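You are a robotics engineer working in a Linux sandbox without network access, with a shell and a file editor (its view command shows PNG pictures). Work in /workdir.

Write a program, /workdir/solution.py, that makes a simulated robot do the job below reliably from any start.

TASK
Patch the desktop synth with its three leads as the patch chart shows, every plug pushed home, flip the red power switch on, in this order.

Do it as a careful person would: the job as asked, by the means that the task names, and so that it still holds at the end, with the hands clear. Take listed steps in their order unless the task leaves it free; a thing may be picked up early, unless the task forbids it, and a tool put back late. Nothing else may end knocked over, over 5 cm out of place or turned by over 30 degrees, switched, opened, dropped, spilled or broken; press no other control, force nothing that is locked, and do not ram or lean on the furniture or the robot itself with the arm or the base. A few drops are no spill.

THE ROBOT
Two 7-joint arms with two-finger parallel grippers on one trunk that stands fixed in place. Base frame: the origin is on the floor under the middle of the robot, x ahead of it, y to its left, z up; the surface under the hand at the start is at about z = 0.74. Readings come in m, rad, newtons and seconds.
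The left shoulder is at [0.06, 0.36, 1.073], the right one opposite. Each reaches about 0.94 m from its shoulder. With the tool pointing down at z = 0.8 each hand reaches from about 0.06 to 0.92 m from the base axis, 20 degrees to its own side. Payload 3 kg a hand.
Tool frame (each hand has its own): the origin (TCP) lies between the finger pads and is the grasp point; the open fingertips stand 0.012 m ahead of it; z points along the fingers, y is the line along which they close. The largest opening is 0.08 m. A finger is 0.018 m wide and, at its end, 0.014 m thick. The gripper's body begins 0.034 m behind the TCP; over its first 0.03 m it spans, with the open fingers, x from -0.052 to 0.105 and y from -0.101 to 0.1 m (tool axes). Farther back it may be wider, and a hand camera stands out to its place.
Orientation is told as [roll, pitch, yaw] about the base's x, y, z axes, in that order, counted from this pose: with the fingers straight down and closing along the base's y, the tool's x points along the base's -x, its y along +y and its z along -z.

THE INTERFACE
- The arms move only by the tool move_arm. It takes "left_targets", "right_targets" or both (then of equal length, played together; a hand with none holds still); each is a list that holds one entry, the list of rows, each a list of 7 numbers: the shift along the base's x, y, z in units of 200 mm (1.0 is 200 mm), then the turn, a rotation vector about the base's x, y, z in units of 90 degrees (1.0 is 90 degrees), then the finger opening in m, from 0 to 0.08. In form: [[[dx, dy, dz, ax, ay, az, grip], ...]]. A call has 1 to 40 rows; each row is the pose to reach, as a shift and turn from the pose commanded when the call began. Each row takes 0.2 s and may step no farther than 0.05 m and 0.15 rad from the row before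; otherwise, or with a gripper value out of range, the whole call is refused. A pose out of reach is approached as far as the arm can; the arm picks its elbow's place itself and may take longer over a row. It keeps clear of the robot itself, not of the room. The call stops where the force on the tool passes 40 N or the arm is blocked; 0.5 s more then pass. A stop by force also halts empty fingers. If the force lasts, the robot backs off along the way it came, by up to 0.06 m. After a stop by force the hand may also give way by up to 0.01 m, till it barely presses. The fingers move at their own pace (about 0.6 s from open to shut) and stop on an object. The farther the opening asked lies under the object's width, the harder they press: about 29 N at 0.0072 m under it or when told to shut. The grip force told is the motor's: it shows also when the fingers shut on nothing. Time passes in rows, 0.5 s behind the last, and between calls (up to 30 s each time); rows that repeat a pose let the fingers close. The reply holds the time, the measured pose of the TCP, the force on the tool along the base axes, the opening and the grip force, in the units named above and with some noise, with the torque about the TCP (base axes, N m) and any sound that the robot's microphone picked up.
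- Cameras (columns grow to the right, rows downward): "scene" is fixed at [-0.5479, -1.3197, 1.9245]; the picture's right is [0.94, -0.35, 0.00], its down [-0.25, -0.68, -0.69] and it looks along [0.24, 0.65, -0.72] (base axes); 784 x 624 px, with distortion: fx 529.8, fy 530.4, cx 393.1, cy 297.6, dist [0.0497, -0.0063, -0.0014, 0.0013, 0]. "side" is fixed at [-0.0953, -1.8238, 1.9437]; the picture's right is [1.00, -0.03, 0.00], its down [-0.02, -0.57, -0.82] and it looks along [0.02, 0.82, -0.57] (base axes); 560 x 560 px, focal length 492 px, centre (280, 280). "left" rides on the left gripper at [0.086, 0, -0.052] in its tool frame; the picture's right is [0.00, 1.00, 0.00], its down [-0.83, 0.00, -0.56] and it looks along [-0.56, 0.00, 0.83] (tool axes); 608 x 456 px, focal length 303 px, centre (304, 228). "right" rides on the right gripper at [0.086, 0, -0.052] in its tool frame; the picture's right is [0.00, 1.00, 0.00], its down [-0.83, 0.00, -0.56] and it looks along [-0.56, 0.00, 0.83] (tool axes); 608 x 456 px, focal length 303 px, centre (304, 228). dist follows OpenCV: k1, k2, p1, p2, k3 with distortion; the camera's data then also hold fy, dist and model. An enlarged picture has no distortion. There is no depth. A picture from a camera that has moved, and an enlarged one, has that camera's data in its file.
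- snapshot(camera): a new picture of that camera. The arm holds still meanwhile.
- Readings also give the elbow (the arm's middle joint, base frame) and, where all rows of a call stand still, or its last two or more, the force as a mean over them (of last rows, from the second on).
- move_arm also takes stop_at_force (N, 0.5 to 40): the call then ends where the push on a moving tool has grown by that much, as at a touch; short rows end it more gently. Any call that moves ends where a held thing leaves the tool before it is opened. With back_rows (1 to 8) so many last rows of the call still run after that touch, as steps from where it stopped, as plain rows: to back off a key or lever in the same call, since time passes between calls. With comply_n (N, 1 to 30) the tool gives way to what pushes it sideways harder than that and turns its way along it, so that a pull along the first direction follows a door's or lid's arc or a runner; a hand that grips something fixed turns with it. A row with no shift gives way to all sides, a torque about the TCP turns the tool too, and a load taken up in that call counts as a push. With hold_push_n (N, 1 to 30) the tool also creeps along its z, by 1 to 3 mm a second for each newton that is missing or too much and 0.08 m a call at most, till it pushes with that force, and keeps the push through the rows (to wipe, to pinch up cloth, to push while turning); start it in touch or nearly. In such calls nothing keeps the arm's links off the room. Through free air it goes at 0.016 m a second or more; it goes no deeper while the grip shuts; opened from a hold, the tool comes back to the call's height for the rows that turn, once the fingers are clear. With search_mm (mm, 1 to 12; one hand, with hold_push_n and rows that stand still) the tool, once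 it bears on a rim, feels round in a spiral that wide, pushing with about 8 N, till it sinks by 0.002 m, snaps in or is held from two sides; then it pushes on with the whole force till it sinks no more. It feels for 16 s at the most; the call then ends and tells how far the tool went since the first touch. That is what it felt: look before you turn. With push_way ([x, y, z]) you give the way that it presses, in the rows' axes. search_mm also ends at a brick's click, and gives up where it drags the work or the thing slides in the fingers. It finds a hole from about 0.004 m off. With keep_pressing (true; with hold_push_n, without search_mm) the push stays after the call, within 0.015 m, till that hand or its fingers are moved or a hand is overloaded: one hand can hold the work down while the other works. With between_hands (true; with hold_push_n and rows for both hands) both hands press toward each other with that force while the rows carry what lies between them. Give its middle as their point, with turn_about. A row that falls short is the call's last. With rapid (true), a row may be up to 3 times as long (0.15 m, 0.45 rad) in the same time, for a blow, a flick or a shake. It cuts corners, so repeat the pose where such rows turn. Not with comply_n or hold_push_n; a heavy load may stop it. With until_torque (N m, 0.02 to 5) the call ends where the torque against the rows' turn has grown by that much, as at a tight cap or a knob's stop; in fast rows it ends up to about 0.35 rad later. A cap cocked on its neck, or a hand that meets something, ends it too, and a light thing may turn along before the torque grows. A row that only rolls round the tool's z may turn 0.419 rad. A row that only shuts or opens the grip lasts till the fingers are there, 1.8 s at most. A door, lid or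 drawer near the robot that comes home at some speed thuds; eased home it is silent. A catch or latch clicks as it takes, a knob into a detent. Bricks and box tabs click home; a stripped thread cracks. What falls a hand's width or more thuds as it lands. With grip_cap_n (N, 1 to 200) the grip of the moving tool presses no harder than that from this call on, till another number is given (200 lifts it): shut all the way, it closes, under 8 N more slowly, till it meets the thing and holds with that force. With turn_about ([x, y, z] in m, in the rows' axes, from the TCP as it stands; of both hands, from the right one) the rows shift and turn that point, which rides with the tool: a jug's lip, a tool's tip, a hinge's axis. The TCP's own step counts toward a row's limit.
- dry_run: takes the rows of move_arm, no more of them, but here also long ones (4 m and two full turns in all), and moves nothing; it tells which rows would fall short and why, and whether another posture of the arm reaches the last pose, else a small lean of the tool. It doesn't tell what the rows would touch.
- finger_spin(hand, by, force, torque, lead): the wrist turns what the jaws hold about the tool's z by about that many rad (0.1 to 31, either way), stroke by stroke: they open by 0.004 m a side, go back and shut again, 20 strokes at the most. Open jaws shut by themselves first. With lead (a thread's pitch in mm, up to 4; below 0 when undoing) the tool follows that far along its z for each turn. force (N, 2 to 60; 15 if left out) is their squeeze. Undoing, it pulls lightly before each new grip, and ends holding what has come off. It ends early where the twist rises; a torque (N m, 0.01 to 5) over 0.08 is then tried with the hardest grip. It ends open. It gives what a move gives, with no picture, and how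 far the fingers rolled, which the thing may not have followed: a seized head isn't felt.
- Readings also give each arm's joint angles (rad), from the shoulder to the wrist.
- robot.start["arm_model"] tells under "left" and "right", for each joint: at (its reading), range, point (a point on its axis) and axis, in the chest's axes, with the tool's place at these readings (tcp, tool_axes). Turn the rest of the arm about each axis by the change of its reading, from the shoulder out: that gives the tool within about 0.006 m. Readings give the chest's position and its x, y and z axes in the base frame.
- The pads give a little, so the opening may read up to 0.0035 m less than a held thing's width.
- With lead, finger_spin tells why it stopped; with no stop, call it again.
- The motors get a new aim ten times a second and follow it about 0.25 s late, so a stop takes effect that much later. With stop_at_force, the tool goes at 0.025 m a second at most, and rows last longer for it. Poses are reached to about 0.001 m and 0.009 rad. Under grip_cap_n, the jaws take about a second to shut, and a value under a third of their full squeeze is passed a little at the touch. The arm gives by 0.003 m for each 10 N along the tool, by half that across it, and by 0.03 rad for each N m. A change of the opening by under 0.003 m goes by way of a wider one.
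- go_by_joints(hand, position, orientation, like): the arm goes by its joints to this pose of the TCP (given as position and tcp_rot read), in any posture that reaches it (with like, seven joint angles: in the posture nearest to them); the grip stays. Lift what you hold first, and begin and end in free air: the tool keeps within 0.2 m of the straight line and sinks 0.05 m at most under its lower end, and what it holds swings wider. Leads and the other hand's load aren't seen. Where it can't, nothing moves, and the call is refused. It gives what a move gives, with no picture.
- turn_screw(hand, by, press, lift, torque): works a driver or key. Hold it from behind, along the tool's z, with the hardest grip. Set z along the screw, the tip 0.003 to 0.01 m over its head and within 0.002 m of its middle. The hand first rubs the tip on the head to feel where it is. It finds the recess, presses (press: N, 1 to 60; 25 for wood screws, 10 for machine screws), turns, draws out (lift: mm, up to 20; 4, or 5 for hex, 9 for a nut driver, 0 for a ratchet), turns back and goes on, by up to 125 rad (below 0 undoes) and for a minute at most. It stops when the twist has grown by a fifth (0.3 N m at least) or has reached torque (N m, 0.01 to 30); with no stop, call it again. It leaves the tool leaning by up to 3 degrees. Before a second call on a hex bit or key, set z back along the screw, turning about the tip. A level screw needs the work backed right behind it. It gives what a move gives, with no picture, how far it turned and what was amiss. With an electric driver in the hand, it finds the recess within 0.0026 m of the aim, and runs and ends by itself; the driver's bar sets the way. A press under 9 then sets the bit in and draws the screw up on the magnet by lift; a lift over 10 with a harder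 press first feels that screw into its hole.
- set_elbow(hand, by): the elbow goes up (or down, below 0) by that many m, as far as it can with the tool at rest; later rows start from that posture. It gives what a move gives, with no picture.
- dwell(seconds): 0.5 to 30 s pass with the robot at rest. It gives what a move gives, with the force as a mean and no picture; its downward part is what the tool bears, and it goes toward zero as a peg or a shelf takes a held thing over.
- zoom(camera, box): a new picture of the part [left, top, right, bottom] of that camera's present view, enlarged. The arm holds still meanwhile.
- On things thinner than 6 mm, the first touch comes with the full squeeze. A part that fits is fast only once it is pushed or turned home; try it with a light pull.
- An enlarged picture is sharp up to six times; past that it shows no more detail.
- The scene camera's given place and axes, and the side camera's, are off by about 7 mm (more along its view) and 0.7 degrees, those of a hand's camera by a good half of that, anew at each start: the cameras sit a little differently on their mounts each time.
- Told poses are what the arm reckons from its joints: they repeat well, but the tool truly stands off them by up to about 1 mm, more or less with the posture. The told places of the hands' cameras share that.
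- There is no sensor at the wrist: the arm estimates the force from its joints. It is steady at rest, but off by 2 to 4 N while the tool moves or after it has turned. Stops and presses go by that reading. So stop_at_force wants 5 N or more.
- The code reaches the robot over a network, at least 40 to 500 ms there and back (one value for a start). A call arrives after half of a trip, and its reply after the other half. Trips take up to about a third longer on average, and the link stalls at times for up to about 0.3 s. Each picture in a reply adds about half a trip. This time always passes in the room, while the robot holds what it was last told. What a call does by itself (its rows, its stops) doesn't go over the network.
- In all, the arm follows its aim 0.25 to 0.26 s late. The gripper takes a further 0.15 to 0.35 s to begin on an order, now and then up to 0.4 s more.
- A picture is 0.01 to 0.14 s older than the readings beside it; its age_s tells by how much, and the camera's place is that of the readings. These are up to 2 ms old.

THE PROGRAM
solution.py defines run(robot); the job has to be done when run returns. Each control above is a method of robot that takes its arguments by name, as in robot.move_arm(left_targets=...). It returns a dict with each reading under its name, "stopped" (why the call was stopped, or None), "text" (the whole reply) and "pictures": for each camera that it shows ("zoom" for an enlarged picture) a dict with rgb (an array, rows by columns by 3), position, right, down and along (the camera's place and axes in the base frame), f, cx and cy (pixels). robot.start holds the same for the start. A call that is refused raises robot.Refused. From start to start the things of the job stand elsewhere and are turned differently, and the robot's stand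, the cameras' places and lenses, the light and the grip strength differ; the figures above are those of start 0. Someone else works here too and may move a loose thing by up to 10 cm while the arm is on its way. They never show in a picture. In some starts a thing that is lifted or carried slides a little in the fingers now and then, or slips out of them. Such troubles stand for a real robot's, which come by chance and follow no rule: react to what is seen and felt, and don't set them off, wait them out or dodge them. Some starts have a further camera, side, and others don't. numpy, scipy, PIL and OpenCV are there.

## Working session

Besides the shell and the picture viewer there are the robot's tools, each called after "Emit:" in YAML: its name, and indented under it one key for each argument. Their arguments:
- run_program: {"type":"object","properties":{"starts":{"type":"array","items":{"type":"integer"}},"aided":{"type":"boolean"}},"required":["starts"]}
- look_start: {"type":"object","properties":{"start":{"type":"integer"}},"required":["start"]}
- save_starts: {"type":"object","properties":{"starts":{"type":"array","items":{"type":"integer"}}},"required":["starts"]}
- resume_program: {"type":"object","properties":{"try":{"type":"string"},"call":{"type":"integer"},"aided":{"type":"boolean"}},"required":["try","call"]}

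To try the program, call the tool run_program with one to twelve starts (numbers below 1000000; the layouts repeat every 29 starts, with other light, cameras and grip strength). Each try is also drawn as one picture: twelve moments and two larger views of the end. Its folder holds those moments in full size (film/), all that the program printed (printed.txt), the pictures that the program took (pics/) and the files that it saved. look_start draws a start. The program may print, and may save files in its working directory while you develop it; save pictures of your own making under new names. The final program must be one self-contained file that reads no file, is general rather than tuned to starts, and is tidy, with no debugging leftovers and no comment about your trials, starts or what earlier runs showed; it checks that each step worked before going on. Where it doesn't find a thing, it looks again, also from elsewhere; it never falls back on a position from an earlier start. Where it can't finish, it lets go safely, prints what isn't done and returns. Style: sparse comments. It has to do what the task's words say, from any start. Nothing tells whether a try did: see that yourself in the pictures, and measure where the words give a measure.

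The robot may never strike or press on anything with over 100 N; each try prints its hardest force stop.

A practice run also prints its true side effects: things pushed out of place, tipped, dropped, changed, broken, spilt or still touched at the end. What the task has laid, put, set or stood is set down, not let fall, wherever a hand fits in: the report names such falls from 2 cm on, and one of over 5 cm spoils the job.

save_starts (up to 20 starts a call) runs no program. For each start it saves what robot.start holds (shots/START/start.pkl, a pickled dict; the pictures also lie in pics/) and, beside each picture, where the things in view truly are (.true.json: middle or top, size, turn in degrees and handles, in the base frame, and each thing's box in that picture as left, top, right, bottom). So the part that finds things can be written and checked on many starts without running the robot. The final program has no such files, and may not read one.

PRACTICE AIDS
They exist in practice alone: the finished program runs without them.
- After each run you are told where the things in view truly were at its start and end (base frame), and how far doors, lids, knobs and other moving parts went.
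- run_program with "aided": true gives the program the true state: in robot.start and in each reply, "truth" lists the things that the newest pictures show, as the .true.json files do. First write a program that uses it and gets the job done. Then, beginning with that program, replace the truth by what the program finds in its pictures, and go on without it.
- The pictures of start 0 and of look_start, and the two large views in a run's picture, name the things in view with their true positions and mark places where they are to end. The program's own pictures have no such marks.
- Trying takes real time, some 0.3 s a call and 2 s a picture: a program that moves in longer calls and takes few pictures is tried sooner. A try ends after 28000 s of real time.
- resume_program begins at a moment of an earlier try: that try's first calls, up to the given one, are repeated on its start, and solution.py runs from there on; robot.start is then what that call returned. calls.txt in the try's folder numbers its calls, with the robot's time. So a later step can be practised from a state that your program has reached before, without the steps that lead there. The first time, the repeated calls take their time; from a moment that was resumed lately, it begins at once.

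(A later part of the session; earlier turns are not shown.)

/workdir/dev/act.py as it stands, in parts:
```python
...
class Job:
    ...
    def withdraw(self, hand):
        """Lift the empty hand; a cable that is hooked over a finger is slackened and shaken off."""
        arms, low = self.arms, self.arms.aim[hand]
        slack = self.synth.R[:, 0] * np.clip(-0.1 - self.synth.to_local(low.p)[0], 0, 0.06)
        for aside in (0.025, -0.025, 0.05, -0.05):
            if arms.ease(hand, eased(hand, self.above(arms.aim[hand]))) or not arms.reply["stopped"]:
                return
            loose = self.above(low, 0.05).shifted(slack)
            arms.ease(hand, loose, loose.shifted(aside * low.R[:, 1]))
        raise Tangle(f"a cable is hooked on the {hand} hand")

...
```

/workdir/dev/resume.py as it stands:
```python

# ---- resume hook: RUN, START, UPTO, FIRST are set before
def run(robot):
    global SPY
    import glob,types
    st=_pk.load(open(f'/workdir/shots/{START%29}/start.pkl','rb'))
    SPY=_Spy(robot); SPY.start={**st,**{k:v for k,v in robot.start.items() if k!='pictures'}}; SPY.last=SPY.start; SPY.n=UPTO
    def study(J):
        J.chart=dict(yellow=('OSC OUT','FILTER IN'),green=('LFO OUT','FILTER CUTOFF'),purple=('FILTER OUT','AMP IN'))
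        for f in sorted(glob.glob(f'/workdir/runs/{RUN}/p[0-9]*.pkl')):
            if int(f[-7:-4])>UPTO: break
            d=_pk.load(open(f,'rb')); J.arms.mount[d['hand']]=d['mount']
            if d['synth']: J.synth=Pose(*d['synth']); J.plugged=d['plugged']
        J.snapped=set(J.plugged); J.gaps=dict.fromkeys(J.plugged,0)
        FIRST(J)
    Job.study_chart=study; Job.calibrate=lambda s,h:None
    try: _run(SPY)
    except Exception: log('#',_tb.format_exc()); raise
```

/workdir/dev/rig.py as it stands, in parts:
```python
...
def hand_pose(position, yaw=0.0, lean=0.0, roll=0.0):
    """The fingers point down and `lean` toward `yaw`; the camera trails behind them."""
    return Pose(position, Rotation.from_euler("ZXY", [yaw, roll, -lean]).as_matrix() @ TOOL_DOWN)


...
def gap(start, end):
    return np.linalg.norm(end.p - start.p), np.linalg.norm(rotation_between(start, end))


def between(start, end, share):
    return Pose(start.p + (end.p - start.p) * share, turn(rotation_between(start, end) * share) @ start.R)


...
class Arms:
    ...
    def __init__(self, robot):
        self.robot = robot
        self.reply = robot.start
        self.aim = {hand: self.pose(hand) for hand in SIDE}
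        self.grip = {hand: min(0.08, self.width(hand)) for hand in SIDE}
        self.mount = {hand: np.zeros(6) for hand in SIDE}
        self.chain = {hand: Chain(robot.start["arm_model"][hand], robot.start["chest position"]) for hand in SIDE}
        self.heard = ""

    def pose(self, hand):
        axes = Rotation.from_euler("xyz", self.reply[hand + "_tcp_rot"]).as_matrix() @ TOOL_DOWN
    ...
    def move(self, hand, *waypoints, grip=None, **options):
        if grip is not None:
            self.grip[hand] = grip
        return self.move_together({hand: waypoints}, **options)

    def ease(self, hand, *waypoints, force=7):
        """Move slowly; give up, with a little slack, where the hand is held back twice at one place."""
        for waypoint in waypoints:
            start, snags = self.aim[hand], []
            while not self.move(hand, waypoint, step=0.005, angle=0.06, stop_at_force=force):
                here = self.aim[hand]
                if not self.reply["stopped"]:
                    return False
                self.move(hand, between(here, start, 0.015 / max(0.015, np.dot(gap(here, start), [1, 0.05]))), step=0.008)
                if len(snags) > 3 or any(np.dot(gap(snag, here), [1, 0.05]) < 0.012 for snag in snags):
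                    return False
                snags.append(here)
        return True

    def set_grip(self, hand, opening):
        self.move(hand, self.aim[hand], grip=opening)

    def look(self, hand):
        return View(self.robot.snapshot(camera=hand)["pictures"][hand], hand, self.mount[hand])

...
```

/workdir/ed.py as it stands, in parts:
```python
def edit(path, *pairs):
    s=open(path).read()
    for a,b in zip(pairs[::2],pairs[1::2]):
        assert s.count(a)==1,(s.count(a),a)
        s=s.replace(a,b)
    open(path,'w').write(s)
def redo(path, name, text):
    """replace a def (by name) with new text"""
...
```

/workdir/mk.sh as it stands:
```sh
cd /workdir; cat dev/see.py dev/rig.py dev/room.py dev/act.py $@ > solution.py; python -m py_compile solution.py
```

```bash
cd /workdir && cat dev/see.py
```

```text
"""Patch the desktop synth as its chart shows, then switch it on."""
import copy
import itertools

import cv2
import numpy as np
from scipy.optimize import least_squares
from scipy.spatial.transform import Rotation

UP = np.array([0.0, 0.0, 1.0])
HEADINGS = Rotation.from_rotvec(np.radians(np.arange(0, 180, 6))[:, None] * UP).as_matrix()
BENCH = 0.74
BENCH_CORNER = np.array([0.2, -0.7, BENCH])
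SIDE = {"left": 1, "right": -1}
COLOURS = ("yellow", "green", "purple")

# Synth frame: origin on the bench under the middle of the jack panel, x into the panel, y left.
INPUTS = {"OSC PITCH": 0.125, "LFO RATE": 0.065, "AMP IN": 0.005, "FILTER IN": -0.058, "FILTER CUTOFF": -0.093}
OUTPUTS = {"OSC OUT": 0.095, "LFO OUT": 0.035, "AMP OUT": -0.025, "FILTER OUT": -0.124}
JACKS = {**{name: np.array([0, y, 0.074]) for name, y in INPUTS.items()},
         **{name: np.array([0, y, 0.034]) for name, y in OUTPUTS.items()}}
SYNTH_DEPTH, SYNTH_HALF_WIDTH, SYNTH_HEIGHT = 0.12, 0.152, 0.112
SWITCH, LAMP = np.array([0.040, -0.108, 0.118]), np.array([0.0855, -0.108, 0.114])

PIN, BARREL, BOOT = 0.030, 0.034, 0.012
BARREL_RADIUS, CABLE = 0.0065, 0.0045


def unit(v):
    return v / np.linalg.norm(v)


def turn(vector):
    return Rotation.from_rotvec(vector).as_matrix()


def heading(v):
    return np.arctan2(v[1], v[0])


def direction(yaw, pitch=0.0):
    return np.array([np.cos(yaw) * np.cos(pitch), np.sin(yaw) * np.cos(pitch), np.sin(pitch)])


def disc(radius):
    return cv2.getStructuringElement(cv2.MORPH_ELLIPSE, (2 * radius + 1,) * 2)


def plane_grid(origin, across, down, columns, rows):
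    return origin + columns[None, :, None] * across + rows[:, None, None] * down


class Pose:
    def __init__(self, position, axes):
        self.p = np.array(position, float)
        self.R = np.array(axes, float)

    def to_base(self, points):
        return self.p + np.asarray(points) @ self.R.T

    def to_local(self, points):
        return (np.asarray(points) - self.p) @ self.R

    def shifted(self, by):
        return Pose(self.p + by, self.R)

    def nudged(self, change):
        """Shifted and turned (a rotation vector) in its own axes."""
        return Pose(self.to_base(change[:3]), self.R @ turn(change[3:]))


class Rod:
    def __init__(self, centre, axis):
        self.centre = np.array(centre, float)
        self.axis = unit(np.array(axis, float))

    def at(self, along):
        return self.centre + np.multiply.outer(along, self.axis)


class Plug(Rod):
    """The middle of a plug's barrel and the way its pin points."""

    @property
    def tip(self):
        return self.at(BARREL / 2 + PIN)

    def ring(self, along, radius):
        across = unit(np.cross(UP, self.axis))
        angles = np.linspace(0, 2 * np.pi, 48, endpoint=False)[:, None]
        return self.at(along) + radius * (np.cos(angles) * across + np.sin(angles) * np.cross(self.axis, across))


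class View:
    """A hand camera's picture; `mount` is the shift and turn by which the camera sits off its told place."""

    def __init__(self, picture, hand, mount):
        self.rgb = np.asarray(picture["rgb"], np.float32)
        self.hand = hand
        self.f = picture["f"]
        self.centre = np.array([picture["cx"], picture["cy"]]) - 0.5
        u, _, v = np.linalg.svd(np.column_stack([picture[k] for k in ("right", "down", "along")]))
        self.told = Pose(picture["position"], u @ v)
        self.remount(mount)
        self.masks = {}

    def remount(self, mount):
        self.pose = self.told.nudged(mount)

    def project(self, points):
        local = self.pose.to_local(points)
        return self.centre + self.f * local[..., :2] / np.maximum(local[..., 2:], 1e-4)

    def on_level(self, pixels, z):
        flat = (np.asarray(pixels, float) - self.centre) / self.f
        rays = np.concatenate([flat, np.ones_like(flat[..., :1])], -1) @ self.pose.R.T
        return self.pose.p + rays * (z - self.pose.p[2]) / np.minimum(rays[..., 2:], -1e-4)

    def sample(self, image, points, outside=0.0):
        return read_pixels(image, self.project(points), outside)

    def mask(self, kind):
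        """How well each pixel matches a colour, from 0 to 1; "grey" is the log brightness."""
        if kind not in self.masks:
            rgb = cv2.GaussianBlur(self.rgb, (0, 0), 0.6)
            r, g, b = cv2.split(rgb)
            if kind == "grey":
                self.masks[kind] = np.log(rgb.mean(2) + 8)
            else:
                excess, low, high = {
                    "yellow": (np.minimum(r, 1.3 * g) - 1.9 * b - np.maximum(g - r, 0), 0.2, 0.6),
                    "green": (g - np.maximum(r, b), 0.05, 0.3),
                    "purple": (np.minimum(b, 1.25 * r) - g, 0.12, 0.36),
                    "red": (r - 1.6 * np.maximum(g, b) - np.abs(g - b), 0.0, 0.25),
                }[kind]
                self.masks[kind] = np.clip((excess / (rgb.max(2) + 10) - low) / (high - low), 0, 1)
        return self.masks[kind]


def read_pixels(image, pixels, outside=0.0):
    flat = np.clip(pixels, -1e4, 1e4).astype(np.float32).reshape(-1, 2)
    padded = np.resize(flat, (-(-len(flat) // 256), 256, 2))
    values = cv2.remap(image, padded, None, cv2.INTER_LINEAR, borderValue=(outside,) * 3)
    return values.reshape(-1, *image.shape[2:])[:len(flat)].reshape(*pixels.shape[:-1], *image.shape[2:])


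def find_synth(views):
    """Rough pose of the synth, from a red switch on a dark top of the right size."""
    xs, ys = np.linspace(0.008, 0.112, 8), np.linspace(-0.13, 0.13, 16)
    top = np.array([[x, y, SYNTH_HEIGHT] for x in xs for y in ys])
    beyond = np.array([[x, y, z] for y in ys for x, z in ((0, 0.095), (0, 0.085), (0.132, SYNTH_HEIGHT))])
    best, best_score = None, 1.35
    for view in views:
        grey = view.mask("grey")
        dark = np.clip((np.percentile(grey, 60) - 0.45 - grey) / 0.3, 0, 1).astype(np.float32)
        count, _, stats, centres = cv2.connectedComponentsWithStats((view.mask("red") > 0.5).astype(np.uint8))
        for i in range(1, count):
            spot = view.on_level(centres[i], BENCH + SWITCH[2])
            area = stats[i, cv2.CC_STAT_AREA] * (view.pose.to_local(spot)[2] / view.f) ** 2
            if not 1.5e-4 < area < 14e-4:
                continue
            for yaw in np.radians(np.arange(-70, 71)):
                axes = turn(UP * yaw)
                pose = Pose(spot - axes @ SWITCH, axes)
                score = (view.sample(dark, pose.to_base(top), 0.5).mean()
                         + 1 - view.sample(dark, pose.to_base(beyond), 0.5).mean())
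                if score > best_score:
                    best, best_score = pose, score
    return best


def level_patch(synth, place, reach):
    span = np.arange(-reach, reach, 0.001)
    return plane_grid(synth.to_base(place), synth.R[:, 0], synth.R[:, 1], span, span)


def sees_switch(view, synth, reach):
    return view.sample(view.mask("red"), level_patch(synth, SWITCH, reach)).sum() > 80


def lamp_is_lit(view, synth):
    red, green, _ = view.sample(view.rgb, level_patch(synth, LAMP, 0.009)).T
    return np.sum((green > 2 * np.median(green) + 60) & (green > red)) > 12


def find_jacks(view, synth, reach, taken=()):
    """Pixels of the empty jacks that show clearly within `reach` of where they are expected."""
    step = 0.0005
    found = {}
    for name, place in JACKS.items():
        if name in taken:
            continue
        radius, half = (0.004, 16) if name in INPUTS else (0.0105, 27)
        span = np.arange(-half, half + 1) * step
        distance = np.hypot(*np.meshgrid(span, span))
        template = np.clip((distance - radius) / (2 * step) + 0.5, 0, 1)
        weight = np.abs(distance - radius) < 0.003
        size = half + int(reach / step)
        span = np.arange(-size, size + 1) * step
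        centre, across = synth.to_base(place), -synth.R[:, 1]
        panel = view.sample(view.mask("grey"), plane_grid(centre, across, -UP, span, span))
        match = cv2.matchTemplate(panel, template.astype(np.float32), cv2.TM_CCOEFF_NORMED, mask=weight.astype(np.uint8))
        match = np.where(np.abs(match) <= 1, match, 0)
        row, column = np.unravel_index(match.argmax(), match.shape)
        if match.max() < 0.85 or min(row, column) == 0 or max(row, column) == len(match) - 1:
            continue
        offsets = []
        for index, (a, b, c) in ((column, match[row, column - 1:column + 2]), (row, match[row - 1:row + 2, column])):
            offsets.append((index + (a - c) / (2 * min(a - 2 * b + c, -1e-6)) - (len(match) - 1) / 2) * step)
        found[name] = view.project(centre + offsets[0] * across - offsets[1] * UP)
    return found


def jack_errors(view, jacks, synth):
    return view.project(synth.to_base([JACKS[name] for name in jacks])) - list(jacks.values())


def upright(synth, z):
    return Pose([*synth.p[:2], z], turn(UP * heading(synth.R[:, 0])))


def track_synth(view, synth, reach, taken=(), height_doubt=0.001):
    """The synth's pose refined by the jacks in one view, and how many jacks agree with it."""
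    jacks = find_jacks(view, synth, reach, taken)
    start = upright(synth, BENCH)
    spread = np.array([reach / 2, reach / 2, height_doubt, 0.004, 0.004, 2 * reach])
    while len(jacks) >= 2:
        def misfit(change):
            return np.r_[jack_errors(view, jacks, start.nudged(change * spread)).ravel() / 0.3, change]

        fitted = start.nudged(least_squares(misfit, np.zeros(6), loss="soft_l1", f_scale=2).x * spread)
        errors = np.linalg.norm(jack_errors(view, jacks, fitted), axis=1)
        if errors.max() < 0.6 + 100 * reach:
            return fitted, len(jacks)
        del jacks[list(jacks)[errors.argmax()]]
    return synth, 0


def calibrate(views, synth):
    """The synth's pose and one camera's mounting error from several views of the jacks, or None."""
    seen = []
    for view in views:
        synth, count = track_synth(view, synth, 0.02, height_doubt=0.005)
        seen.append(find_jacks(view, synth, 0.003))
        if min(count, len(seen[-1])) < 4:
            return None
    start = upright(synth, BENCH)
    # One row each for the synth, the camera's mount and the arm's own error in every view.
    spread = np.array([[0.03, 0.03, 0.0007, 0.002, 0.002, 0.1], [0.003, 0.003, 0.006, 0.005, 0.005, 0.005]]
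                      + [[0.0004] * 3 + [0.001] * 3] * len(views))

    def pixel_errors(change):
        values = change.reshape(spread.shape) * spread
        for view, slack in zip(views, values[2:]):
            view.remount(values[1] + slack)
        fitted = start.nudged(values[0])
        return np.concatenate([jack_errors(view, jacks, fitted).ravel() for view, jacks in zip(views, seen)])

    change = least_squares(lambda c: np.r_[pixel_errors(c) / 0.2, c], np.zeros(spread.size), loss="soft_l1", f_scale=2).x
    if np.median(np.abs(pixel_errors(change))) > 0.4 or np.abs(change[12:]).max() > 6:
        return None
    values = change.reshape(spread.shape) * spread
    return start.nudged(values[0]), values[1]


def read_chart(view, synth):
    """Each lead's two jacks, from the panel drawn on the chart behind the synth, or None."""
    behind = synth.to_base([0.3, 0, 0.2])
    middle, scale = view.project(behind), view.f / view.pose.to_local(behind)[2]
    dots = {}
    for colour in COLOURS:
        thick = cv2.morphologyEx((view.mask(colour) > 0.4).astype(np.uint8), cv2.MORPH_OPEN,
                                 disc(max(2, round(0.0045 * scale))))
        _, _, stats, centres = cv2.connectedComponentsWithStats(thick)
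        offsets = (centres - middle) / scale
        dots[colour] = [centres[i] for i in np.argsort(np.abs(offsets) @ [1, 2])
                        if stats[i, 2:4].max() < 0.03 * scale and (np.abs(offsets[i]) < [0.45, 0.14]).all()][:5]
    names = list(JACKS)
    layout = np.array([JACKS[name][1:] for name in names])
    rim = 0.0092 * np.array([direction(a)[:2] for a in np.linspace(0, 2 * np.pi, 16, endpoint=False)])
    best, best_error = None, 0.003 * scale
    for pairs in itertools.product(*(itertools.combinations(dots[colour], 2) for colour in COLOURS)):
        ends = np.reshape(pairs, (6, 2))
        if np.ptp(ends[:, 1]) > 0.14 * scale or np.ptp(ends[:, 0]) > 0.5 * scale:
            continue
        # The hand cameras see the chart upside down: its inputs lie lowest in the picture, its left at the right.
        by_height = np.argsort(-ends[:, 1])
        order = [i for row in (by_height[:3], by_height[3:]) for i in sorted(row, key=lambda i: -ends[i, 0])]
        for inputs, outputs in itertools.product(itertools.combinations(range(5), 3),
                                                 itertools.combinations(range(5, 9), 3)):
            chosen = list(inputs + outputs)
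            warp = cv2.findHomography(layout[chosen], ends[order])[0]
            if warp is None:
                continue
            drawn = cv2.perspectiveTransform(layout[None], warp)[0]
            error = np.abs(drawn[chosen] - ends[order]).max()
            rims = cv2.perspectiveTransform(layout[:, None] + rim, warp)
            shades = np.median(read_pixels(view.mask("grey"), rims), 1)
            if error < best_error and shades[:5].min() > shades[5:].max():
                jack_of = {end: names[jack] for end, jack in zip(order, chosen)}
                best = {colour: (jack_of[2 * i], jack_of[2 * i + 1]) for i, colour in enumerate(COLOURS)}
                best_error = error
    return best


class Outline:
    """The convex outline of some points in a view."""

    def __init__(self, view, *points):
        pixels = view.project(np.concatenate(points))
        self.corners = pixels[cv2.convexHull(pixels.astype(np.float32), returnPoints=False)[:, 0]]
        self.sides = np.roll(self.corners, -1, 0) - self.corners
        self.lengths = np.linalg.norm(self.sides, axis=1) + 1e-9
        self.normals = self.sides[:, ::-1] * [1, -1] / self.lengths[:, None]

    def distance(self, pixels):
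        return (pixels @ self.normals.T - (self.corners * self.normals).sum(1)).max(-1)

    def walk(self, count):
        ends = np.cumsum(self.lengths)
        places = (np.arange(count) + 0.5) * ends[-1] / count
        i = np.searchsorted(ends, places)
        return self.corners[i] + self.sides[i] * (1 - (ends[i] - places) / self.lengths[i])[:, None], self.normals[i]


def barrel_outline(view, plug):
    return Outline(view, *(plug.ring(end * (BARREL / 2 - back), BARREL_RADIUS - 0.001 + back)
                           for end in (-1, 1) for back in (0, 0.001)))


def boot_outline(view, plug):
    return Outline(view, plug.ring(-BARREL / 2, 0.0044), plug.ring(-BARREL / 2 - BOOT, 0.0031))


def colour_edges(view, colour, points, normals, reach):
    """Where the colour ends along each normal, within `reach` pixels."""
    steps = np.arange(-reach - 3, reach + 3.25, 0.5)
    lines = points[:, None] + steps[:, None] * normals[:, None]
    masks, colours = read_pixels(view.mask(colour), lines), read_pixels(view.rgb, lines)
    edges = []
    for point, normal, mask, rgb in zip(points, normals, masks, colours):
        ends = [i for i in np.flatnonzero((mask[:-1] >= 0.5) & (mask[1:] < 0.5)) if 5 <= i < len(steps) - 6]
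        ends = [i for i in ends if mask[i - 5:i].max() - mask[i + 1:i + 7].min() > 0.45]
        if ends:
            i = min(ends, key=lambda i: abs(steps[i]))
            change = (np.diff(rgb[i - 4:i + 6], axis=0) ** 2).sum(1) + 1e-6
            edges.append(point + normal * (np.average(steps[i - 4:i + 5], weights=change) + 0.25))
    return np.reshape(edges, (-1, 2))


def fit_plug(views, colour, guess, spread, reach):
    """Refine a plug by its barrel's outline; also gives the share of that outline which the views confirm.

    `spread` is the doubt about the guess: along it, across it, in height, in yaw and in pitch.
    """
    across = unit(np.cross(UP, guess.axis))

    def varied(change):
        along, aside, rise, yaw, pitch = change * spread
        return Plug(guess.at(along) + aside * across + rise * UP,
                    direction(heading(guess.axis) + yaw, np.arcsin(guess.axis[2]) + pitch))

    def misfit(change):
        plug = varied(change)
        return np.concatenate([outline(view, plug).distance(edges) / noise for view, outline, edges, noise in seen])

    change = np.zeros(5)
    for share in (1.0, 0.6, 0.3, 0.15):
        plug, seen, expected = varied(change), [], 0
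        for view in views:
            scale = view.f / max(view.pose.to_local(plug.centre)[2], 0.03)
            barrel, boot = barrel_outline(view, plug), boot_outline(view, plug)
            from_behind = (plug.centre - view.pose.p) @ plug.axis > 0
            cover = boot if from_behind else Outline(view, *(plug.ring(BARREL / 2 + d, 0.0032) for d in (0, PIN)))
            points, normals = barrel.walk(60)
            parts = [(barrel_outline, points, normals, cover.distance(points) > 0.0008 * scale)]
            if from_behind:
                points, normals = boot.walk(30)
                parts.append((boot_outline, points, -normals, barrel.distance(points) < -0.0015 * scale))
            for outline, points, normals, clear in parts:
                if clear.any():
                    edges = colour_edges(view, colour, points[clear], normals[clear], max(2, share * reach * scale))
                    seen.append((view, outline, edges, 0.5 + 0.00015 * scale))
                    expected += clear.sum()
        if not seen:
            return guess, 0.0
        change = least_squares(lambda c: np.r_[misfit(c), c], change, loss="cauchy", f_scale=1 + 4 * share).x
    return varied(change), np.sum(np.abs(misfit(change)) < 2) / expected


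def patch(alongs, asides):
    """A flat pattern of points, given in millimetres, in every one of the HEADINGS."""
    return np.array([[a, b, 0] for a in alongs for b in asides]) * 0.001 @ HEADINGS.transpose(0, 2, 1)


def bench_grid(step, height):
    return plane_grid(BENCH_CORNER + UP * height, np.eye(3)[1], np.eye(3)[0],
                      np.arange(0, 1.4, step), np.arange(0, 0.9, step))


def find_plugs(view, colour, ignore=()):
    """The plugs of a colour that lie on the bench in this view, the clearest first."""
    mask = view.mask(colour).copy()
    for plug in ignore:
        if view.pose.to_local(plug.centre)[2] > 0.04:
            hull = Outline(view, plug.ring(-0.02, 0.009), plug.ring(0.02, 0.009))
            cv2.fillConvexPoly(mask, hull.corners.round().astype(np.int32), 0)
    grid = bench_grid(0.001, BARREL_RADIUS)
    plan = view.sample(mask, grid)
    thick = (cv2.GaussianBlur(plan, (0, 0), 5) > 0.56).astype(np.uint8)
    count, labels, stats, _ = cv2.connectedComponentsWithStats(thick)
    inside = patch(range(-15, 16, 3), (-4, 0, 4))
    flanks = patch(range(-15, 16, 3), (-9, 9))
    ends = patch((-23, -20, 20, 23), (-5, -2, 2, 5))
    found = []
    for i in range(1, count):
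        if not 20 < stats[i, cv2.CC_STAT_AREA] < 2500:
            continue
        spots = grid[::2, ::2][labels[::2, ::2] == i]
        if not len(spots):
            continue
        scores = sum(weight * view.sample(mask, spots[:, None, None] + part).mean(-1)
                     for weight, part in ((1, inside), (-0.6, flanks), (-0.5, ends)))
        while scores.max() > 0.4:
            spot, angle = np.unravel_index(scores.argmax(), scores.shape)
            centre = spots[spot]
            scores[np.linalg.norm(spots - centre, axis=1) < 0.012] = 0
            tails = [(tail_score(view, colour, Plug(centre, way * HEADINGS[angle][:, 0])), way) for way in (1, -1)]
            tail, way = max(tails)
            if tail < 0.9:
                continue
            plug, quality = fit_plug([view], colour, Plug(centre, way * HEADINGS[angle][:, 0]),
                                     np.array([0.003, 0.003, 0.0002, 0.15, 0.01]), 0.003)
            if quality > 0.4 and all(np.linalg.norm(plug.centre - other.centre) > 0.011 for _, other in found):
                found.append((quality + tail, plug))
    return [plug for _, plug in sorted(found, key=lambda item: -item[0])]


def tail_score(view, colour, plug):
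    """Up to 1 for a black boot behind the barrel plus up to 1 for a cable behind that."""
    across = unit(np.cross(UP, plug.axis))
    boot = plug.at(-np.array([0.022, 0.024, 0.026]))
    bright = np.log(view.rgb.max(2) + 8)
    beside = max(np.median(view.sample(bright, boot + way * 0.011 * across)) for way in (1, -1))
    dark = np.clip((beside - view.sample(bright, boot, 9.0).mean() - 0.2) / 0.6, 0, 1)
    fan = plug.at(-np.array([0.033, 0.036, 0.039, 0.042]))[:, None] + np.linspace(-0.005, 0.005, 11)[:, None] * across
    return dark + min(1.0, 2 * view.sample(view.mask(colour), fan).max(1).mean())


def find_cable(view, colour):
    """Short straight stretches of a cable, placed as if they lay on the bench."""
    mask, grid = view.mask(colour), bench_grid(0.002, 0.002)
    spots = grid[view.sample(mask, grid) > 0.5][:6000]
    if not len(spots):
        return []
    scores = sum(weight * view.sample(mask, spots[:, None, None] + patch(range(-10, 11, 4), asides)).mean(-1)
                 for weight, asides in ((1, (-1, 1)), (-2, (-9, -6, 6, 9))))
    stretches = []
    while scores.max() > 0.55:
        spot, angle = np.unravel_index(scores.argmax(), scores.shape)
        stretches.append(Rod(spots[spot], HEADINGS[angle][:, 0]))
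        scores[np.linalg.norm(spots - spots[spot], axis=1) < 0.012] = 0
    return stretches


def fit_held_plug(view, colour, guess):
    """A plug between the fingers, seen from the side, and a score up to 2. It is sought in the guess's upright plane."""
    step, half = 0.00025, 0.07
    sight = unit(guess.centre - view.pose.p)
    upward = unit(np.cross(guess.axis, sight))
    upward *= np.sign(upward[2])
    span = np.arange(-half, half + step / 2, step)
    grid = plane_grid(guess.centre, guess.axis, upward, span, span)
    mask = view.sample(view.mask(colour), grid)
    shades = np.log(view.sample(view.rgb, grid) + 12)

    def points(alongs, heights):
        return np.array([a + 1j * h for a in alongs for h in heights]) * 0.001

    front = points((11, 13, 15), (-5.5, -3, 0, 3, 5.5))
    rear = points((-15.5, -14), (-5, -3))
    around = np.r_[points((11, 13, 15), (-7.5, 7.5)), points((19, 20), (-5, -2, 0, 2, 5)), points((-20, -24), (-2, 0, 2))]
    pin_edges = points(range(19, 45, 2), (-3.15, 3.15))
    barrel_edges = points((10, 12, 14, 15), (-6.5, 6.5))
    boot_edges = np.r_[points((-20,), (-4.1, 4.1)), points((-23,), (-3.75, 3.75)), points((-26,), (-3.4, 3.4))]

    best = np.zeros(3)
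    for blur, widths, counts in ((2.5, (0.012, 0.009, 0.42), (17, 25, 25)), (1.5, (0.002, 0.0015, 0.06), (9, 13, 13)),
                                 (1.0, (0.0005, 0.0004, 0.015), (5, 9, 9))):
        slope = np.linalg.norm(np.gradient(cv2.GaussianBlur(shades, (0, 0), blur), axis=0), axis=2) * blur
        edge, soft = slope / (slope + 0.15), cv2.GaussianBlur(mask, (0, 0), 1.5 * blur)
        trials = best + np.array(list(itertools.product(*(np.linspace(-w, w, n) for w, n in zip(widths, counts)))))

        def mean(image, shape):
            moved = shape * np.exp(1j * trials[:, 2:]) + trials[:, :1] + 1j * trials[:, 1:2]
            return read_pixels(image, (np.stack([moved.real, moved.imag], -1) + half) / step).mean(1)

        scores = (0.8 * mean(soft, front) + 0.2 * mean(soft, rear) - 0.8 * mean(soft, around)
                  + mean(edge, np.r_[pin_edges, barrel_edges, boot_edges]))
        best = trials[scores.argmax()]
    across = unit(np.cross(UP, guess.axis))
    rise = upward - sight * (upward @ across) / (sight @ across)
    return Plug(guess.at(best[0]) + best[1] * rise, guess.axis + np.tan(best[2]) * rise), scores.max()


def seated_plug(synth, jack, out=0.0):
    return Plug(synth.to_base(JACKS[jack] - [BARREL / 2 + out, 0, 0]), synth.R[:, 0])


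def sees_plug(view, synth, jack, colour):
    return view.sample(view.mask(colour), seated_plug(synth, jack).at(np.linspace(-0.012, 0.012, 9))).mean() > 0.4


def standing_out(view, synth, jack, colour):
    """How far the plug in a jack is from being home; infinite if none shows clearly."""
    spread = np.array([0.004, 0.001, 0.0003, 0.02, 0.01])
    plug, quality = max((fit_plug([view], colour, seated_plug(synth, jack, out), spread, 0.003)
                         for out in np.arange(0, PIN, 0.005)), key=lambda fit: fit[1])
    return -synth.to_local(plug.centre)[0] - BARREL / 2 if quality > 0.4 else np.inf
```

Emit:
resume_program:
  try: "009_start3"
  call: 205
  aided: true

```text
start 3: the program ran to its end; ended at 474 s after 30 calls; force stops 0; side effects: desk synth tipped; desk synth was pushed out of place; picture: runs/010_start3/film.png
truly, at the start (base frame, m): yellow synth lead middle [0.614, -0.259, 0.743]; yellow synth plug middle [0.712, -0.202, 0.747], turned -60.0 degrees; yellow synth plug middle [0.733, -0.238, 0.747], turned -60.0 degrees; green synth lead middle [0.608, -0.085, 0.743]; green synth plug middle [0.533, 0.007, 0.747], turned 29.0 degrees; green synth plug middle [0.569, 0.028, 0.747], turned 29.0 degrees; purple synth lead middle [0.791, 0.228, 0.743]; purple synth plug middle [0.883, 0.304, 0.747], turned -60.0 degrees; purple synth plug middle [0.904, 0.268, 0.747], turned -60.0 degrees; red power switch middle [0.762, -0.07, 0.856], turned to -14.0 degrees (shut -14.0, open 14.0); thumb nut middle [0.656, -0.437, 0.892], turned -90.0 degrees; desktop synth tune knob middle [0.802, 0.146, 0.861], turned to -20.0 degrees (shut -140.0, open 140.0); valve guard middle [0.656, -0.505, 0.859], turned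 -90.0 degrees; desktop synth speed knob middle [0.798, 0.091, 0.86], turned to 40.0 degrees (shut -140.0, open 140.0); valve middle [0.656, -0.479, 0.828], turned -90.0 degrees; desktop synth volume knob middle [0.794, 0.036, 0.86], turned to -60.0 degrees (shut -140.0, open 140.0)
truly, at the end (base frame, m): yellow synth lead middle [0.726, 0.193, 0.904]; yellow synth plug middle [0.722, 0.129, 0.773], turned -168.0 degrees; yellow synth plug middle [0.645, 0.177, 0.871], turned 169.0 degrees; green synth lead middle [0.53, 0.196, 0.995]; green synth plug middle [0.586, 0.192, 0.871], turned 169.0 degrees; green synth plug middle [0.462, 0.191, 0.893], turned -174.0 degrees; purple synth lead middle [0.374, 0.253, 0.878]; purple synth plug middle [0.432, 0.229, 0.871], turned 161.0 degrees; purple synth plug middle [0.446, 0.317, 0.76], turned 177.0 degrees; red power switch middle [0.428, 0.146, 0.821], turned to -14.0 degrees (shut -14.0, open 14.0); desktop synth cutoff knob middle [0.481, 0.128, 0.796], turned to 75.0 degrees (shut -140.0, open 140.0); desktop synth middle [0.547, 0.177, 0.802], turned 166.0 degrees; desktop synth volume knob middle [0.532, 0.116, 0.796], turned to -60.0 degrees (shut -140.0, open 140.0); desktop synth speed knob middle [0.585, 0.103, 0.796], turned to 40.0 degrees (shut -140.0, open 140.0); desktop synth tune knob middle [0.639, 0.09, 0.796], turned to -20.0 degrees (shut -140.0, open 140.0); thumb nut middle [0.656, -0.437, 0.892], turned -90.0 degrees
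truly, parts that move: red power switch turns from -14 (shut) to 14 (open) degrees: -14 at the start, -14 to -14 on the way, -14 at the end; desktop synth tune knob turns from -140 (shut) to 140 (open) degrees: -20 at the start, -20 to -20 on the way, -20 at the end; desktop synth speed knob turns from -140 (shut) to 140 (open) degrees: 40 at the start, 40 to 40 on the way, 40 at the end; desktop synth volume knob turns from -140 (shut) to 140 (open) degrees: -60 at the start, -60 to -60 on the way, -60 at the end; desktop synth cutoff knob turns from -140 (shut) to 140 (open) degrees: 75 at the start, 75 to 75 on the way, 75 at the end
Stopped: the synth isn't in sight
Not done: the purple plug in AMP IN, the yellow plug in FILTER IN, the power switch
```

```bash
cd /workdir && cat key.sh ll.sh; grep -v '^    J' runs/010_start3/log.txt | cut -c1-230 | head -90
```

```text
# key lines of runs
for r in "$@"; do echo "== $r"; grep '^#' runs/$r/log.txt | tr -s ' ' | sed -e 's/the force on the tool changed by as much as was asked.*/FSTOP/' -e 's/out of reach, approached as far as the arm can//' -e 's/(1 is at the shoulder)//' -e 's/^# //' | grep -vE 'enter .* True|landing|heard: snap..$|best_grasp -> G.* skew0 lean30 op28 c0.[0-2]|fit_held.* 1\.[1-9][0-9]*$' | awk '/standing_out/{s=s" "$NF; n=$1; next} {if(s){print n,"out",s; s=""} print} END{if(s)print n,"out",s}' | cut -c1-150; done
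# log slice: run first last [filter]
awk -v a=$2 -v b=$3 '/^[0-9]+ /{n=$1} n>=a&&n<=b&&!/^    J/' runs/$1/log.txt | grep -E "${4:-.}" | tr -s ' ' | cut -c1-170
206 t447 withdraw<FIRST l [532.4 -25.  854.2] [ -0.2 -20.8 -58.4] F [4.7, -1.4, -3.6] w51.0
# 206 withdraw<FIRST !! ["stopped in row 19 (left hand): the force on the tool changed by as much as was asked; the commanded pose now lies on the row's line, as far along as t"]
    T yellow  [([0.591, 0.338, 0.747], 84.0, 0), ([0.724, 0.135, 0.774], -3.0, 0)]
    T green s [([0.72, 0.075, 0.774], -2.0, -1), ([0.708, -0.052, 0.815], -4.0, -1)]
    T purple  [([0.711, -0.084, 0.774], -3.0, 0), ([0.561, -0.027, 0.747], 137.0, 0)]
    T desktop [([0.787, 0.036, 0.797], -3.0, -90)]
207 t448 withdraw<FIRST l [530.  -25.4 841.4] [  0.1 -21.9 -58.5] F [0.8, -0.6, 0.5] w50.8
    T green s [([0.72, 0.075, 0.774], -2.0, -1), ([0.708, -0.052, 0.814], -4.0, -1)]
208 t450 withdraw<FIRST l [532.3 -25.1 854.7] [  0.1 -20.4 -58.3] F [5.7, -2.1, -2.3] w51.0
# 208 withdraw<FIRST !! ["stopped in row 5 (left hand): the force on the tool changed by as much as was asked; the commanded pose now lies on the row's line, as far along as th"]
    T green s [([0.72, 0.075, 0.774], -2.0, -1), ([0.708, -0.052, 0.815], -4.0, -1)]
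209 t451 withdraw<FIRST l [529.3 -25.3 841.8] [  0.  -21.5 -58.3] F [3.4, -1.1, -1.6] w50.8
    T green s [([0.72, 0.075, 0.774], -3.0, -1), ([0.708, -0.052, 0.815], -4.0, -1)]
210 t453 clear_hands<survey l [530.7 -24.1 953.8] [ -0.7 -21.4 -58.4] F [8.0, 1.9, -14.5] w51.6
    T yellow  [([0.591, 0.337, 0.747], 76.0, 0), ([0.675, 0.132, 0.801], -7.0, -13)]
    T green s [([0.668, 0.072, 0.802], -5.0, -15), ([0.656, -0.055, 0.843], -8.0, -16)]
    T purple  [([0.648, -0.085, 0.801], -8.0, -13), ([0.592, 0.002, 0.747], 95.0, 0)]
    T desktop [([0.735, 0.029, 0.808], -7.0, -77)]
211 t456 clear_hands<survey l [ 512.6  220.5 1120.9] [-0.1 10.2 -0.2] F [-0.2, 0.4, -0.4] w79.9
211 t456 clear_hands<survey r [ 515.4 -219.8 1119.8] [-0.3 10.1 -0.2] F [3.4, -1.4, 0.3] w79.4
# 211 clear_hands<survey !! ['heard: pop']
    T yellow  [([0.723, 0.129, 0.773], -78.0, -59), ([0.645, 0.177, 0.871], -101.0, -90)]
    T green s [([0.586, 0.192, 0.871], -101.0, -89), ([0.462, 0.191, 0.893], -84.0, -69)]
    T purple  [([0.432, 0.229, 0.871], -109.0, -89), ([0.446, 0.317, 0.76], -94.0, -28)]
    T desktop [([0.547, 0.177, 0.802], -104.0, 0)]
212 snapshot left survey<patch
    T yellow  [([0.722, 0.13, 0.773], -78.0, -58), ([0.645, 0.177, 0.871], -101.0, -90)]
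    T purple  [([0.432, 0.229, 0.871], -109.0, -89), ([0.446, 0.317, 0.76], -93.0, -28)]
213 snapshot right survey<patch
# 213 SETBACK the synth isn't in sight locate_synth<survey
214 t458 clear_hands<survey l [ 424.8  159.3 1119.6] [ 0.  10.3 -0.2] F [0.9, -0.9, 0.7] w79.9
214 t458 clear_hands<survey r [ 425.  -160.5 1120.1] [ 0.2 10.  -0.1] F [3.2, -0.5, 0.4] w79.4
    T yellow  [([0.722, 0.129, 0.773], -78.0, -58), ([0.645, 0.177, 0.871], -101.0, -90)]
215 snapshot left survey<patch
216 snapshot right survey<patch
# 216 SETBACK the synth isn't in sight locate_synth<survey
217 t461 clear_hands<survey l [ 575.1  300.6 1120.1] [ 0.  10.2  0.2] F [0.3, -1.2, -2.5] w79.9
217 t461 clear_hands<survey r [ 575.  -299.7 1120. ] [-0.1  9.8  0.3] F [4.7, -2.5, 0.8] w79.4
218 snapshot left survey<patch
219 snapshot right survey<patch
# 219 SETBACK the synth isn't in sight locate_synth<survey
220 t463 clear_hands<survey l [ 514.6  219.8 1119.6] [0.1 9.7 0.2] F [0.6, -0.7, -0.5] w79.9
220 t463 clear_hands<survey r [ 515.3 -220.2 1120. ] [-0.1 10.3  0.2] F [3.7, -2.5, 1.7] w79.4
221 snapshot left survey<patch
222 snapshot right survey<patch
# 222 SETBACK the synth isn't in sight locate_synth<survey
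223 t465 clear_hands<survey l [ 426.1  159.7 1119.7] [ 0.  10.2 -0.3] F [-0.2, -0.7, -0.9] w79.9
223 t465 clear_hands<survey r [ 425.3 -159.7 1119.5] [ 0.  10.  -0.4] F [2.5, -2.8, 1.4] w79.4
224 snapshot left survey<patch
225 snapshot right survey<patch
# 225 SETBACK the synth isn't in sight locate_synth<survey
226 t468 clear_hands<survey l [ 575.3  300.6 1120.9] [-0.1  9.8  0.1] F [0.4, -1.1, -0.3] w79.9
226 t468 clear_hands<survey r [ 575.8 -300.2 1120.3] [ 0.2 10.3  0.3] F [2.2, -1.2, 2.0] w79.4
227 snapshot left survey<patch
228 snapshot right survey<patch
# 228 SETBACK the synth isn't in sight locate_synth<survey
229 t470 clear_hands<survey l [ 514.8  219.8 1119.5] [ 0.  10.1  0.1] F [0.5, -1.6, 0.6] w79.9
229 t470 clear_hands<survey r [ 514.3 -219.6 1120.4] [ 0.1  9.7 -0.3] F [3.6, -1.6, 1.2] w79.4
230 snapshot left survey<patch
231 snapshot right survey<patch
# 231 SETBACK the synth isn't in sight locate_synth<survey
232 t472 clear_hands<survey l [ 425.2  160.1 1120.6] [ 0.  10.2  0.1] F [0.0, 0.2, -1.2] w79.9
232 t472 clear_hands<survey r [ 425.4 -160.4 1119.2] [ 0.1 10.2  0. ] F [4.1, -0.8, 1.1] w79.4
233 snapshot left survey<patch
234 snapshot right survey<patch
# 234 SETBACK the synth isn't in sight locate_synth<survey
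235 t474 clear_hands l [ 425.4  159.2 1119.7] [ 0.  10.2  0.1] F [0.1, -0.1, -1.1] w79.9
235 t474 clear_hands r [ 425.5 -159.8 1120.3] [ 0.1 10.3  0. ] F [4.4, -1.3, -0.3] w79.4
```

View /workdir/runs/010_start3/film.png

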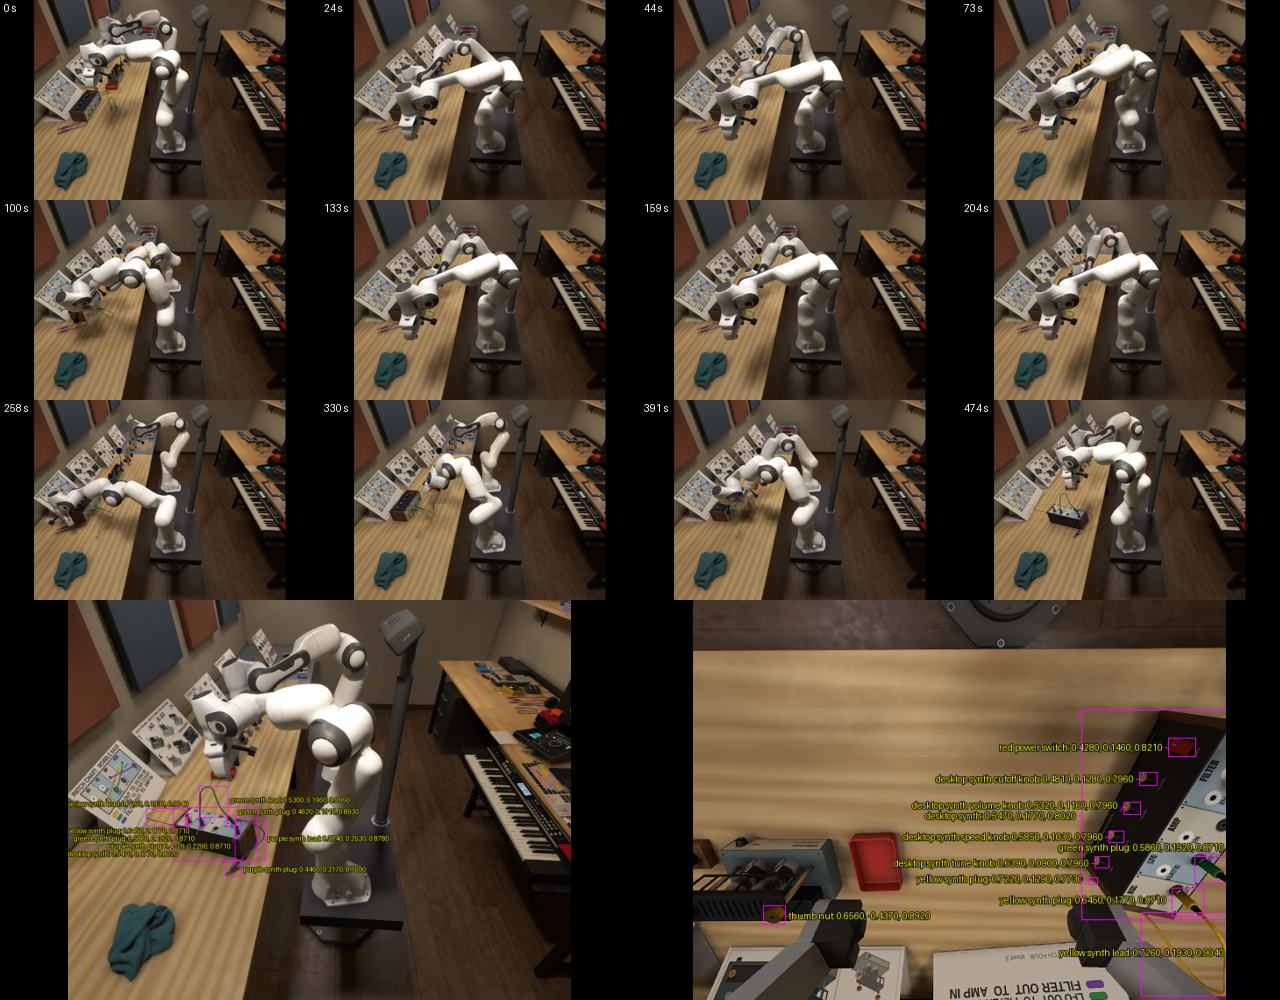

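```bash
cd /workdir && cat ed.py && python - <<'E'
from ed import *
redo('dev/rig.py','ease','''    def ease(self, hand, *waypoints, force=7):
        """Move slowly; give up, with a little slack, where the hand is held back twice at one place."""
        self.snagged = False
        for waypoint in waypoints:
            start, snags = self.aim[hand], []
            while not self.move(hand, waypoint, step=0.005, angle=0.06, stop_at_force=force):
                here = self.aim[hand]
                if not self.reply["stopped"]:
                    return False
                self.move(hand, between(here, start, 0.015 / max(0.015, np.dot(gap(here, start), [1, 0.05]))), step=0.008)
                self.snagged = len(snags) > 3 or any(np.dot(gap(snag, here), [1, 0.05]) < 0.012 for snag in snags)
                if self.snagged:
                    return False
                snags.append(here)
        return True
''')
edit('dev/rig.py','''        self.heard = ""
''','''        self.heard = ""
        self.snagged = False
''')
edit('dev/act.py','''or not arms.reply["stopped"]:''','''or not arms.snagged:''')
E
cat > dev/r.py <<'E'
RUN,START,UPTO='009_start3',3,205
def FIRST(J):
    e=J.arms.ease
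    def ease(h,*w,**k):
        r=e(h,*w,**k); J.arms.look('left'); J.arms.look('right'); return r
    J.arms.ease=ease
    J.arms.move('right',hand_pose([0.5,-0.28,0.95],1.57,0.5),grip=0.08)
    J.arms.look('left'); J.arms.look('right')
    J.withdraw('left')
    J.arms.ease=e
E
sh mk.sh dev/hook.py dev/r.py dev/resume.py
```

```text
def edit(path, *pairs):
    s=open(path).read()
    for a,b in zip(pairs[::2],pairs[1::2]):
        assert s.count(a)==1,(s.count(a),a)
        s=s.replace(a,b)
    open(path,'w').write(s)
def redo(path, name, text):
    """replace a def (by name) with new text"""
    import re
    s=open(path).read()
    m=re.search(r'^( *)def '+name+r'\(.*?(?=^\n*(?:\1(?:def |@|# )|def |class |[A-Z#])|\Z)',s,re.S|re.M) 
    ind=m.group(1); L=s[m.start():].split('\n'); n=1
    while n<len(L) and (not L[n].strip() or L[n].startswith(ind+' ')): n+=1
    while not L[n-1].strip(): n-=1
    s=s[:m.start()]+text.strip('\n')+'\n'+'\n'.join(L[n:])
    open(path,'w').write(s)
```

Emit:
resume_program:
  try: "009_start3"
  call: 205
  aided: true

```text
start 3: the program ran to its end; ended at 910 s after 230 calls; force stops 0; side effects: none; picture: runs/011_start3/film.png
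truly, at the start (base frame, m): yellow synth lead middle [0.614, -0.259, 0.743]; yellow synth plug middle [0.712, -0.202, 0.747], turned -60.0 degrees; yellow synth plug middle [0.733, -0.238, 0.747], turned -60.0 degrees; green synth lead middle [0.608, -0.085, 0.743]; green synth plug middle [0.533, 0.007, 0.747], turned 29.0 degrees; green synth plug middle [0.569, 0.028, 0.747], turned 29.0 degrees; purple synth lead middle [0.791, 0.228, 0.743]; purple synth plug middle [0.883, 0.304, 0.747], turned -60.0 degrees; purple synth plug middle [0.904, 0.268, 0.747], turned -60.0 degrees; red power switch middle [0.762, -0.07, 0.856], turned to -14.0 degrees (shut -14.0, open 14.0); thumb nut middle [0.656, -0.437, 0.892], turned -90.0 degrees; desktop synth tune knob middle [0.802, 0.146, 0.861], turned to -20.0 degrees (shut -140.0, open 140.0); valve guard middle [0.656, -0.505, 0.859], turned -90.0 degrees; desktop synth speed knob middle [0.798, 0.091, 0.86], turned to 40.0 degrees (shut -140.0, open 140.0); valve middle [0.656, -0.479, 0.828], turned -90.0 degrees; desktop synth volume knob middle [0.794, 0.036, 0.86], turned to -60.0 degrees (shut -140.0, open 140.0)
truly, at the end (base frame, m): yellow synth lead middle [0.625, 0.056, 0.78]; yellow synth plug middle [0.719, -0.019, 0.814], turned -93.0 degrees; yellow synth plug middle [0.724, 0.133, 0.774], turned -92.0 degrees; green synth lead middle [0.61, 0.008, 0.774]; green synth plug middle [0.722, 0.073, 0.774], turned -92.0 degrees; green synth plug middle [0.717, -0.054, 0.814], turned -92.0 degrees; purple synth lead middle [0.618, -0.021, 0.783]; purple synth plug middle [0.715, -0.085, 0.774], turned -93.0 degrees; purple synth plug middle [0.721, 0.043, 0.814], turned -92.0 degrees; red power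 switch middle [0.767, -0.072, 0.856], turned to 14.0 degrees (shut -14.0, open 14.0); thumb nut middle [0.656, -0.437, 0.892], turned -90.0 degrees; desktop synth tune knob middle [0.8, 0.145, 0.86], turned to -20.0 degrees (shut -140.0, open 140.0); valve guard middle [0.656, -0.505, 0.859], turned -90.0 degrees; desktop synth speed knob middle [0.797, 0.09, 0.86], turned to 40.0 degrees (shut -140.0, open 140.0); valve middle [0.656, -0.479, 0.828], turned -90.0 degrees; scrap tray middle [0.67, -0.325, 0.754], turned -88.0 degrees
truly, parts that move: red power switch turns from -14 (shut) to 14 (open) degrees: -14 at the start, -14 to 14 on the way, 14 at the end; desktop synth tune knob turns from -140 (shut) to 140 (open) degrees: -20 at the start, -20 to -20 on the way, -20 at the end; desktop synth speed knob turns from -140 (shut) to 140 (open) degrees: 40 at the start, 40 to 40 on the way, 40 at the end; desktop synth volume knob turns from -140 (shut) to 140 (open) degrees: -60 at the start, -60 to -60 on the way, -60 at the end; desktop synth cutoff knob turns from -140 (shut) to 140 (open) degrees: 75 at the start, 75 to 75 on the way, 75 at the end
```

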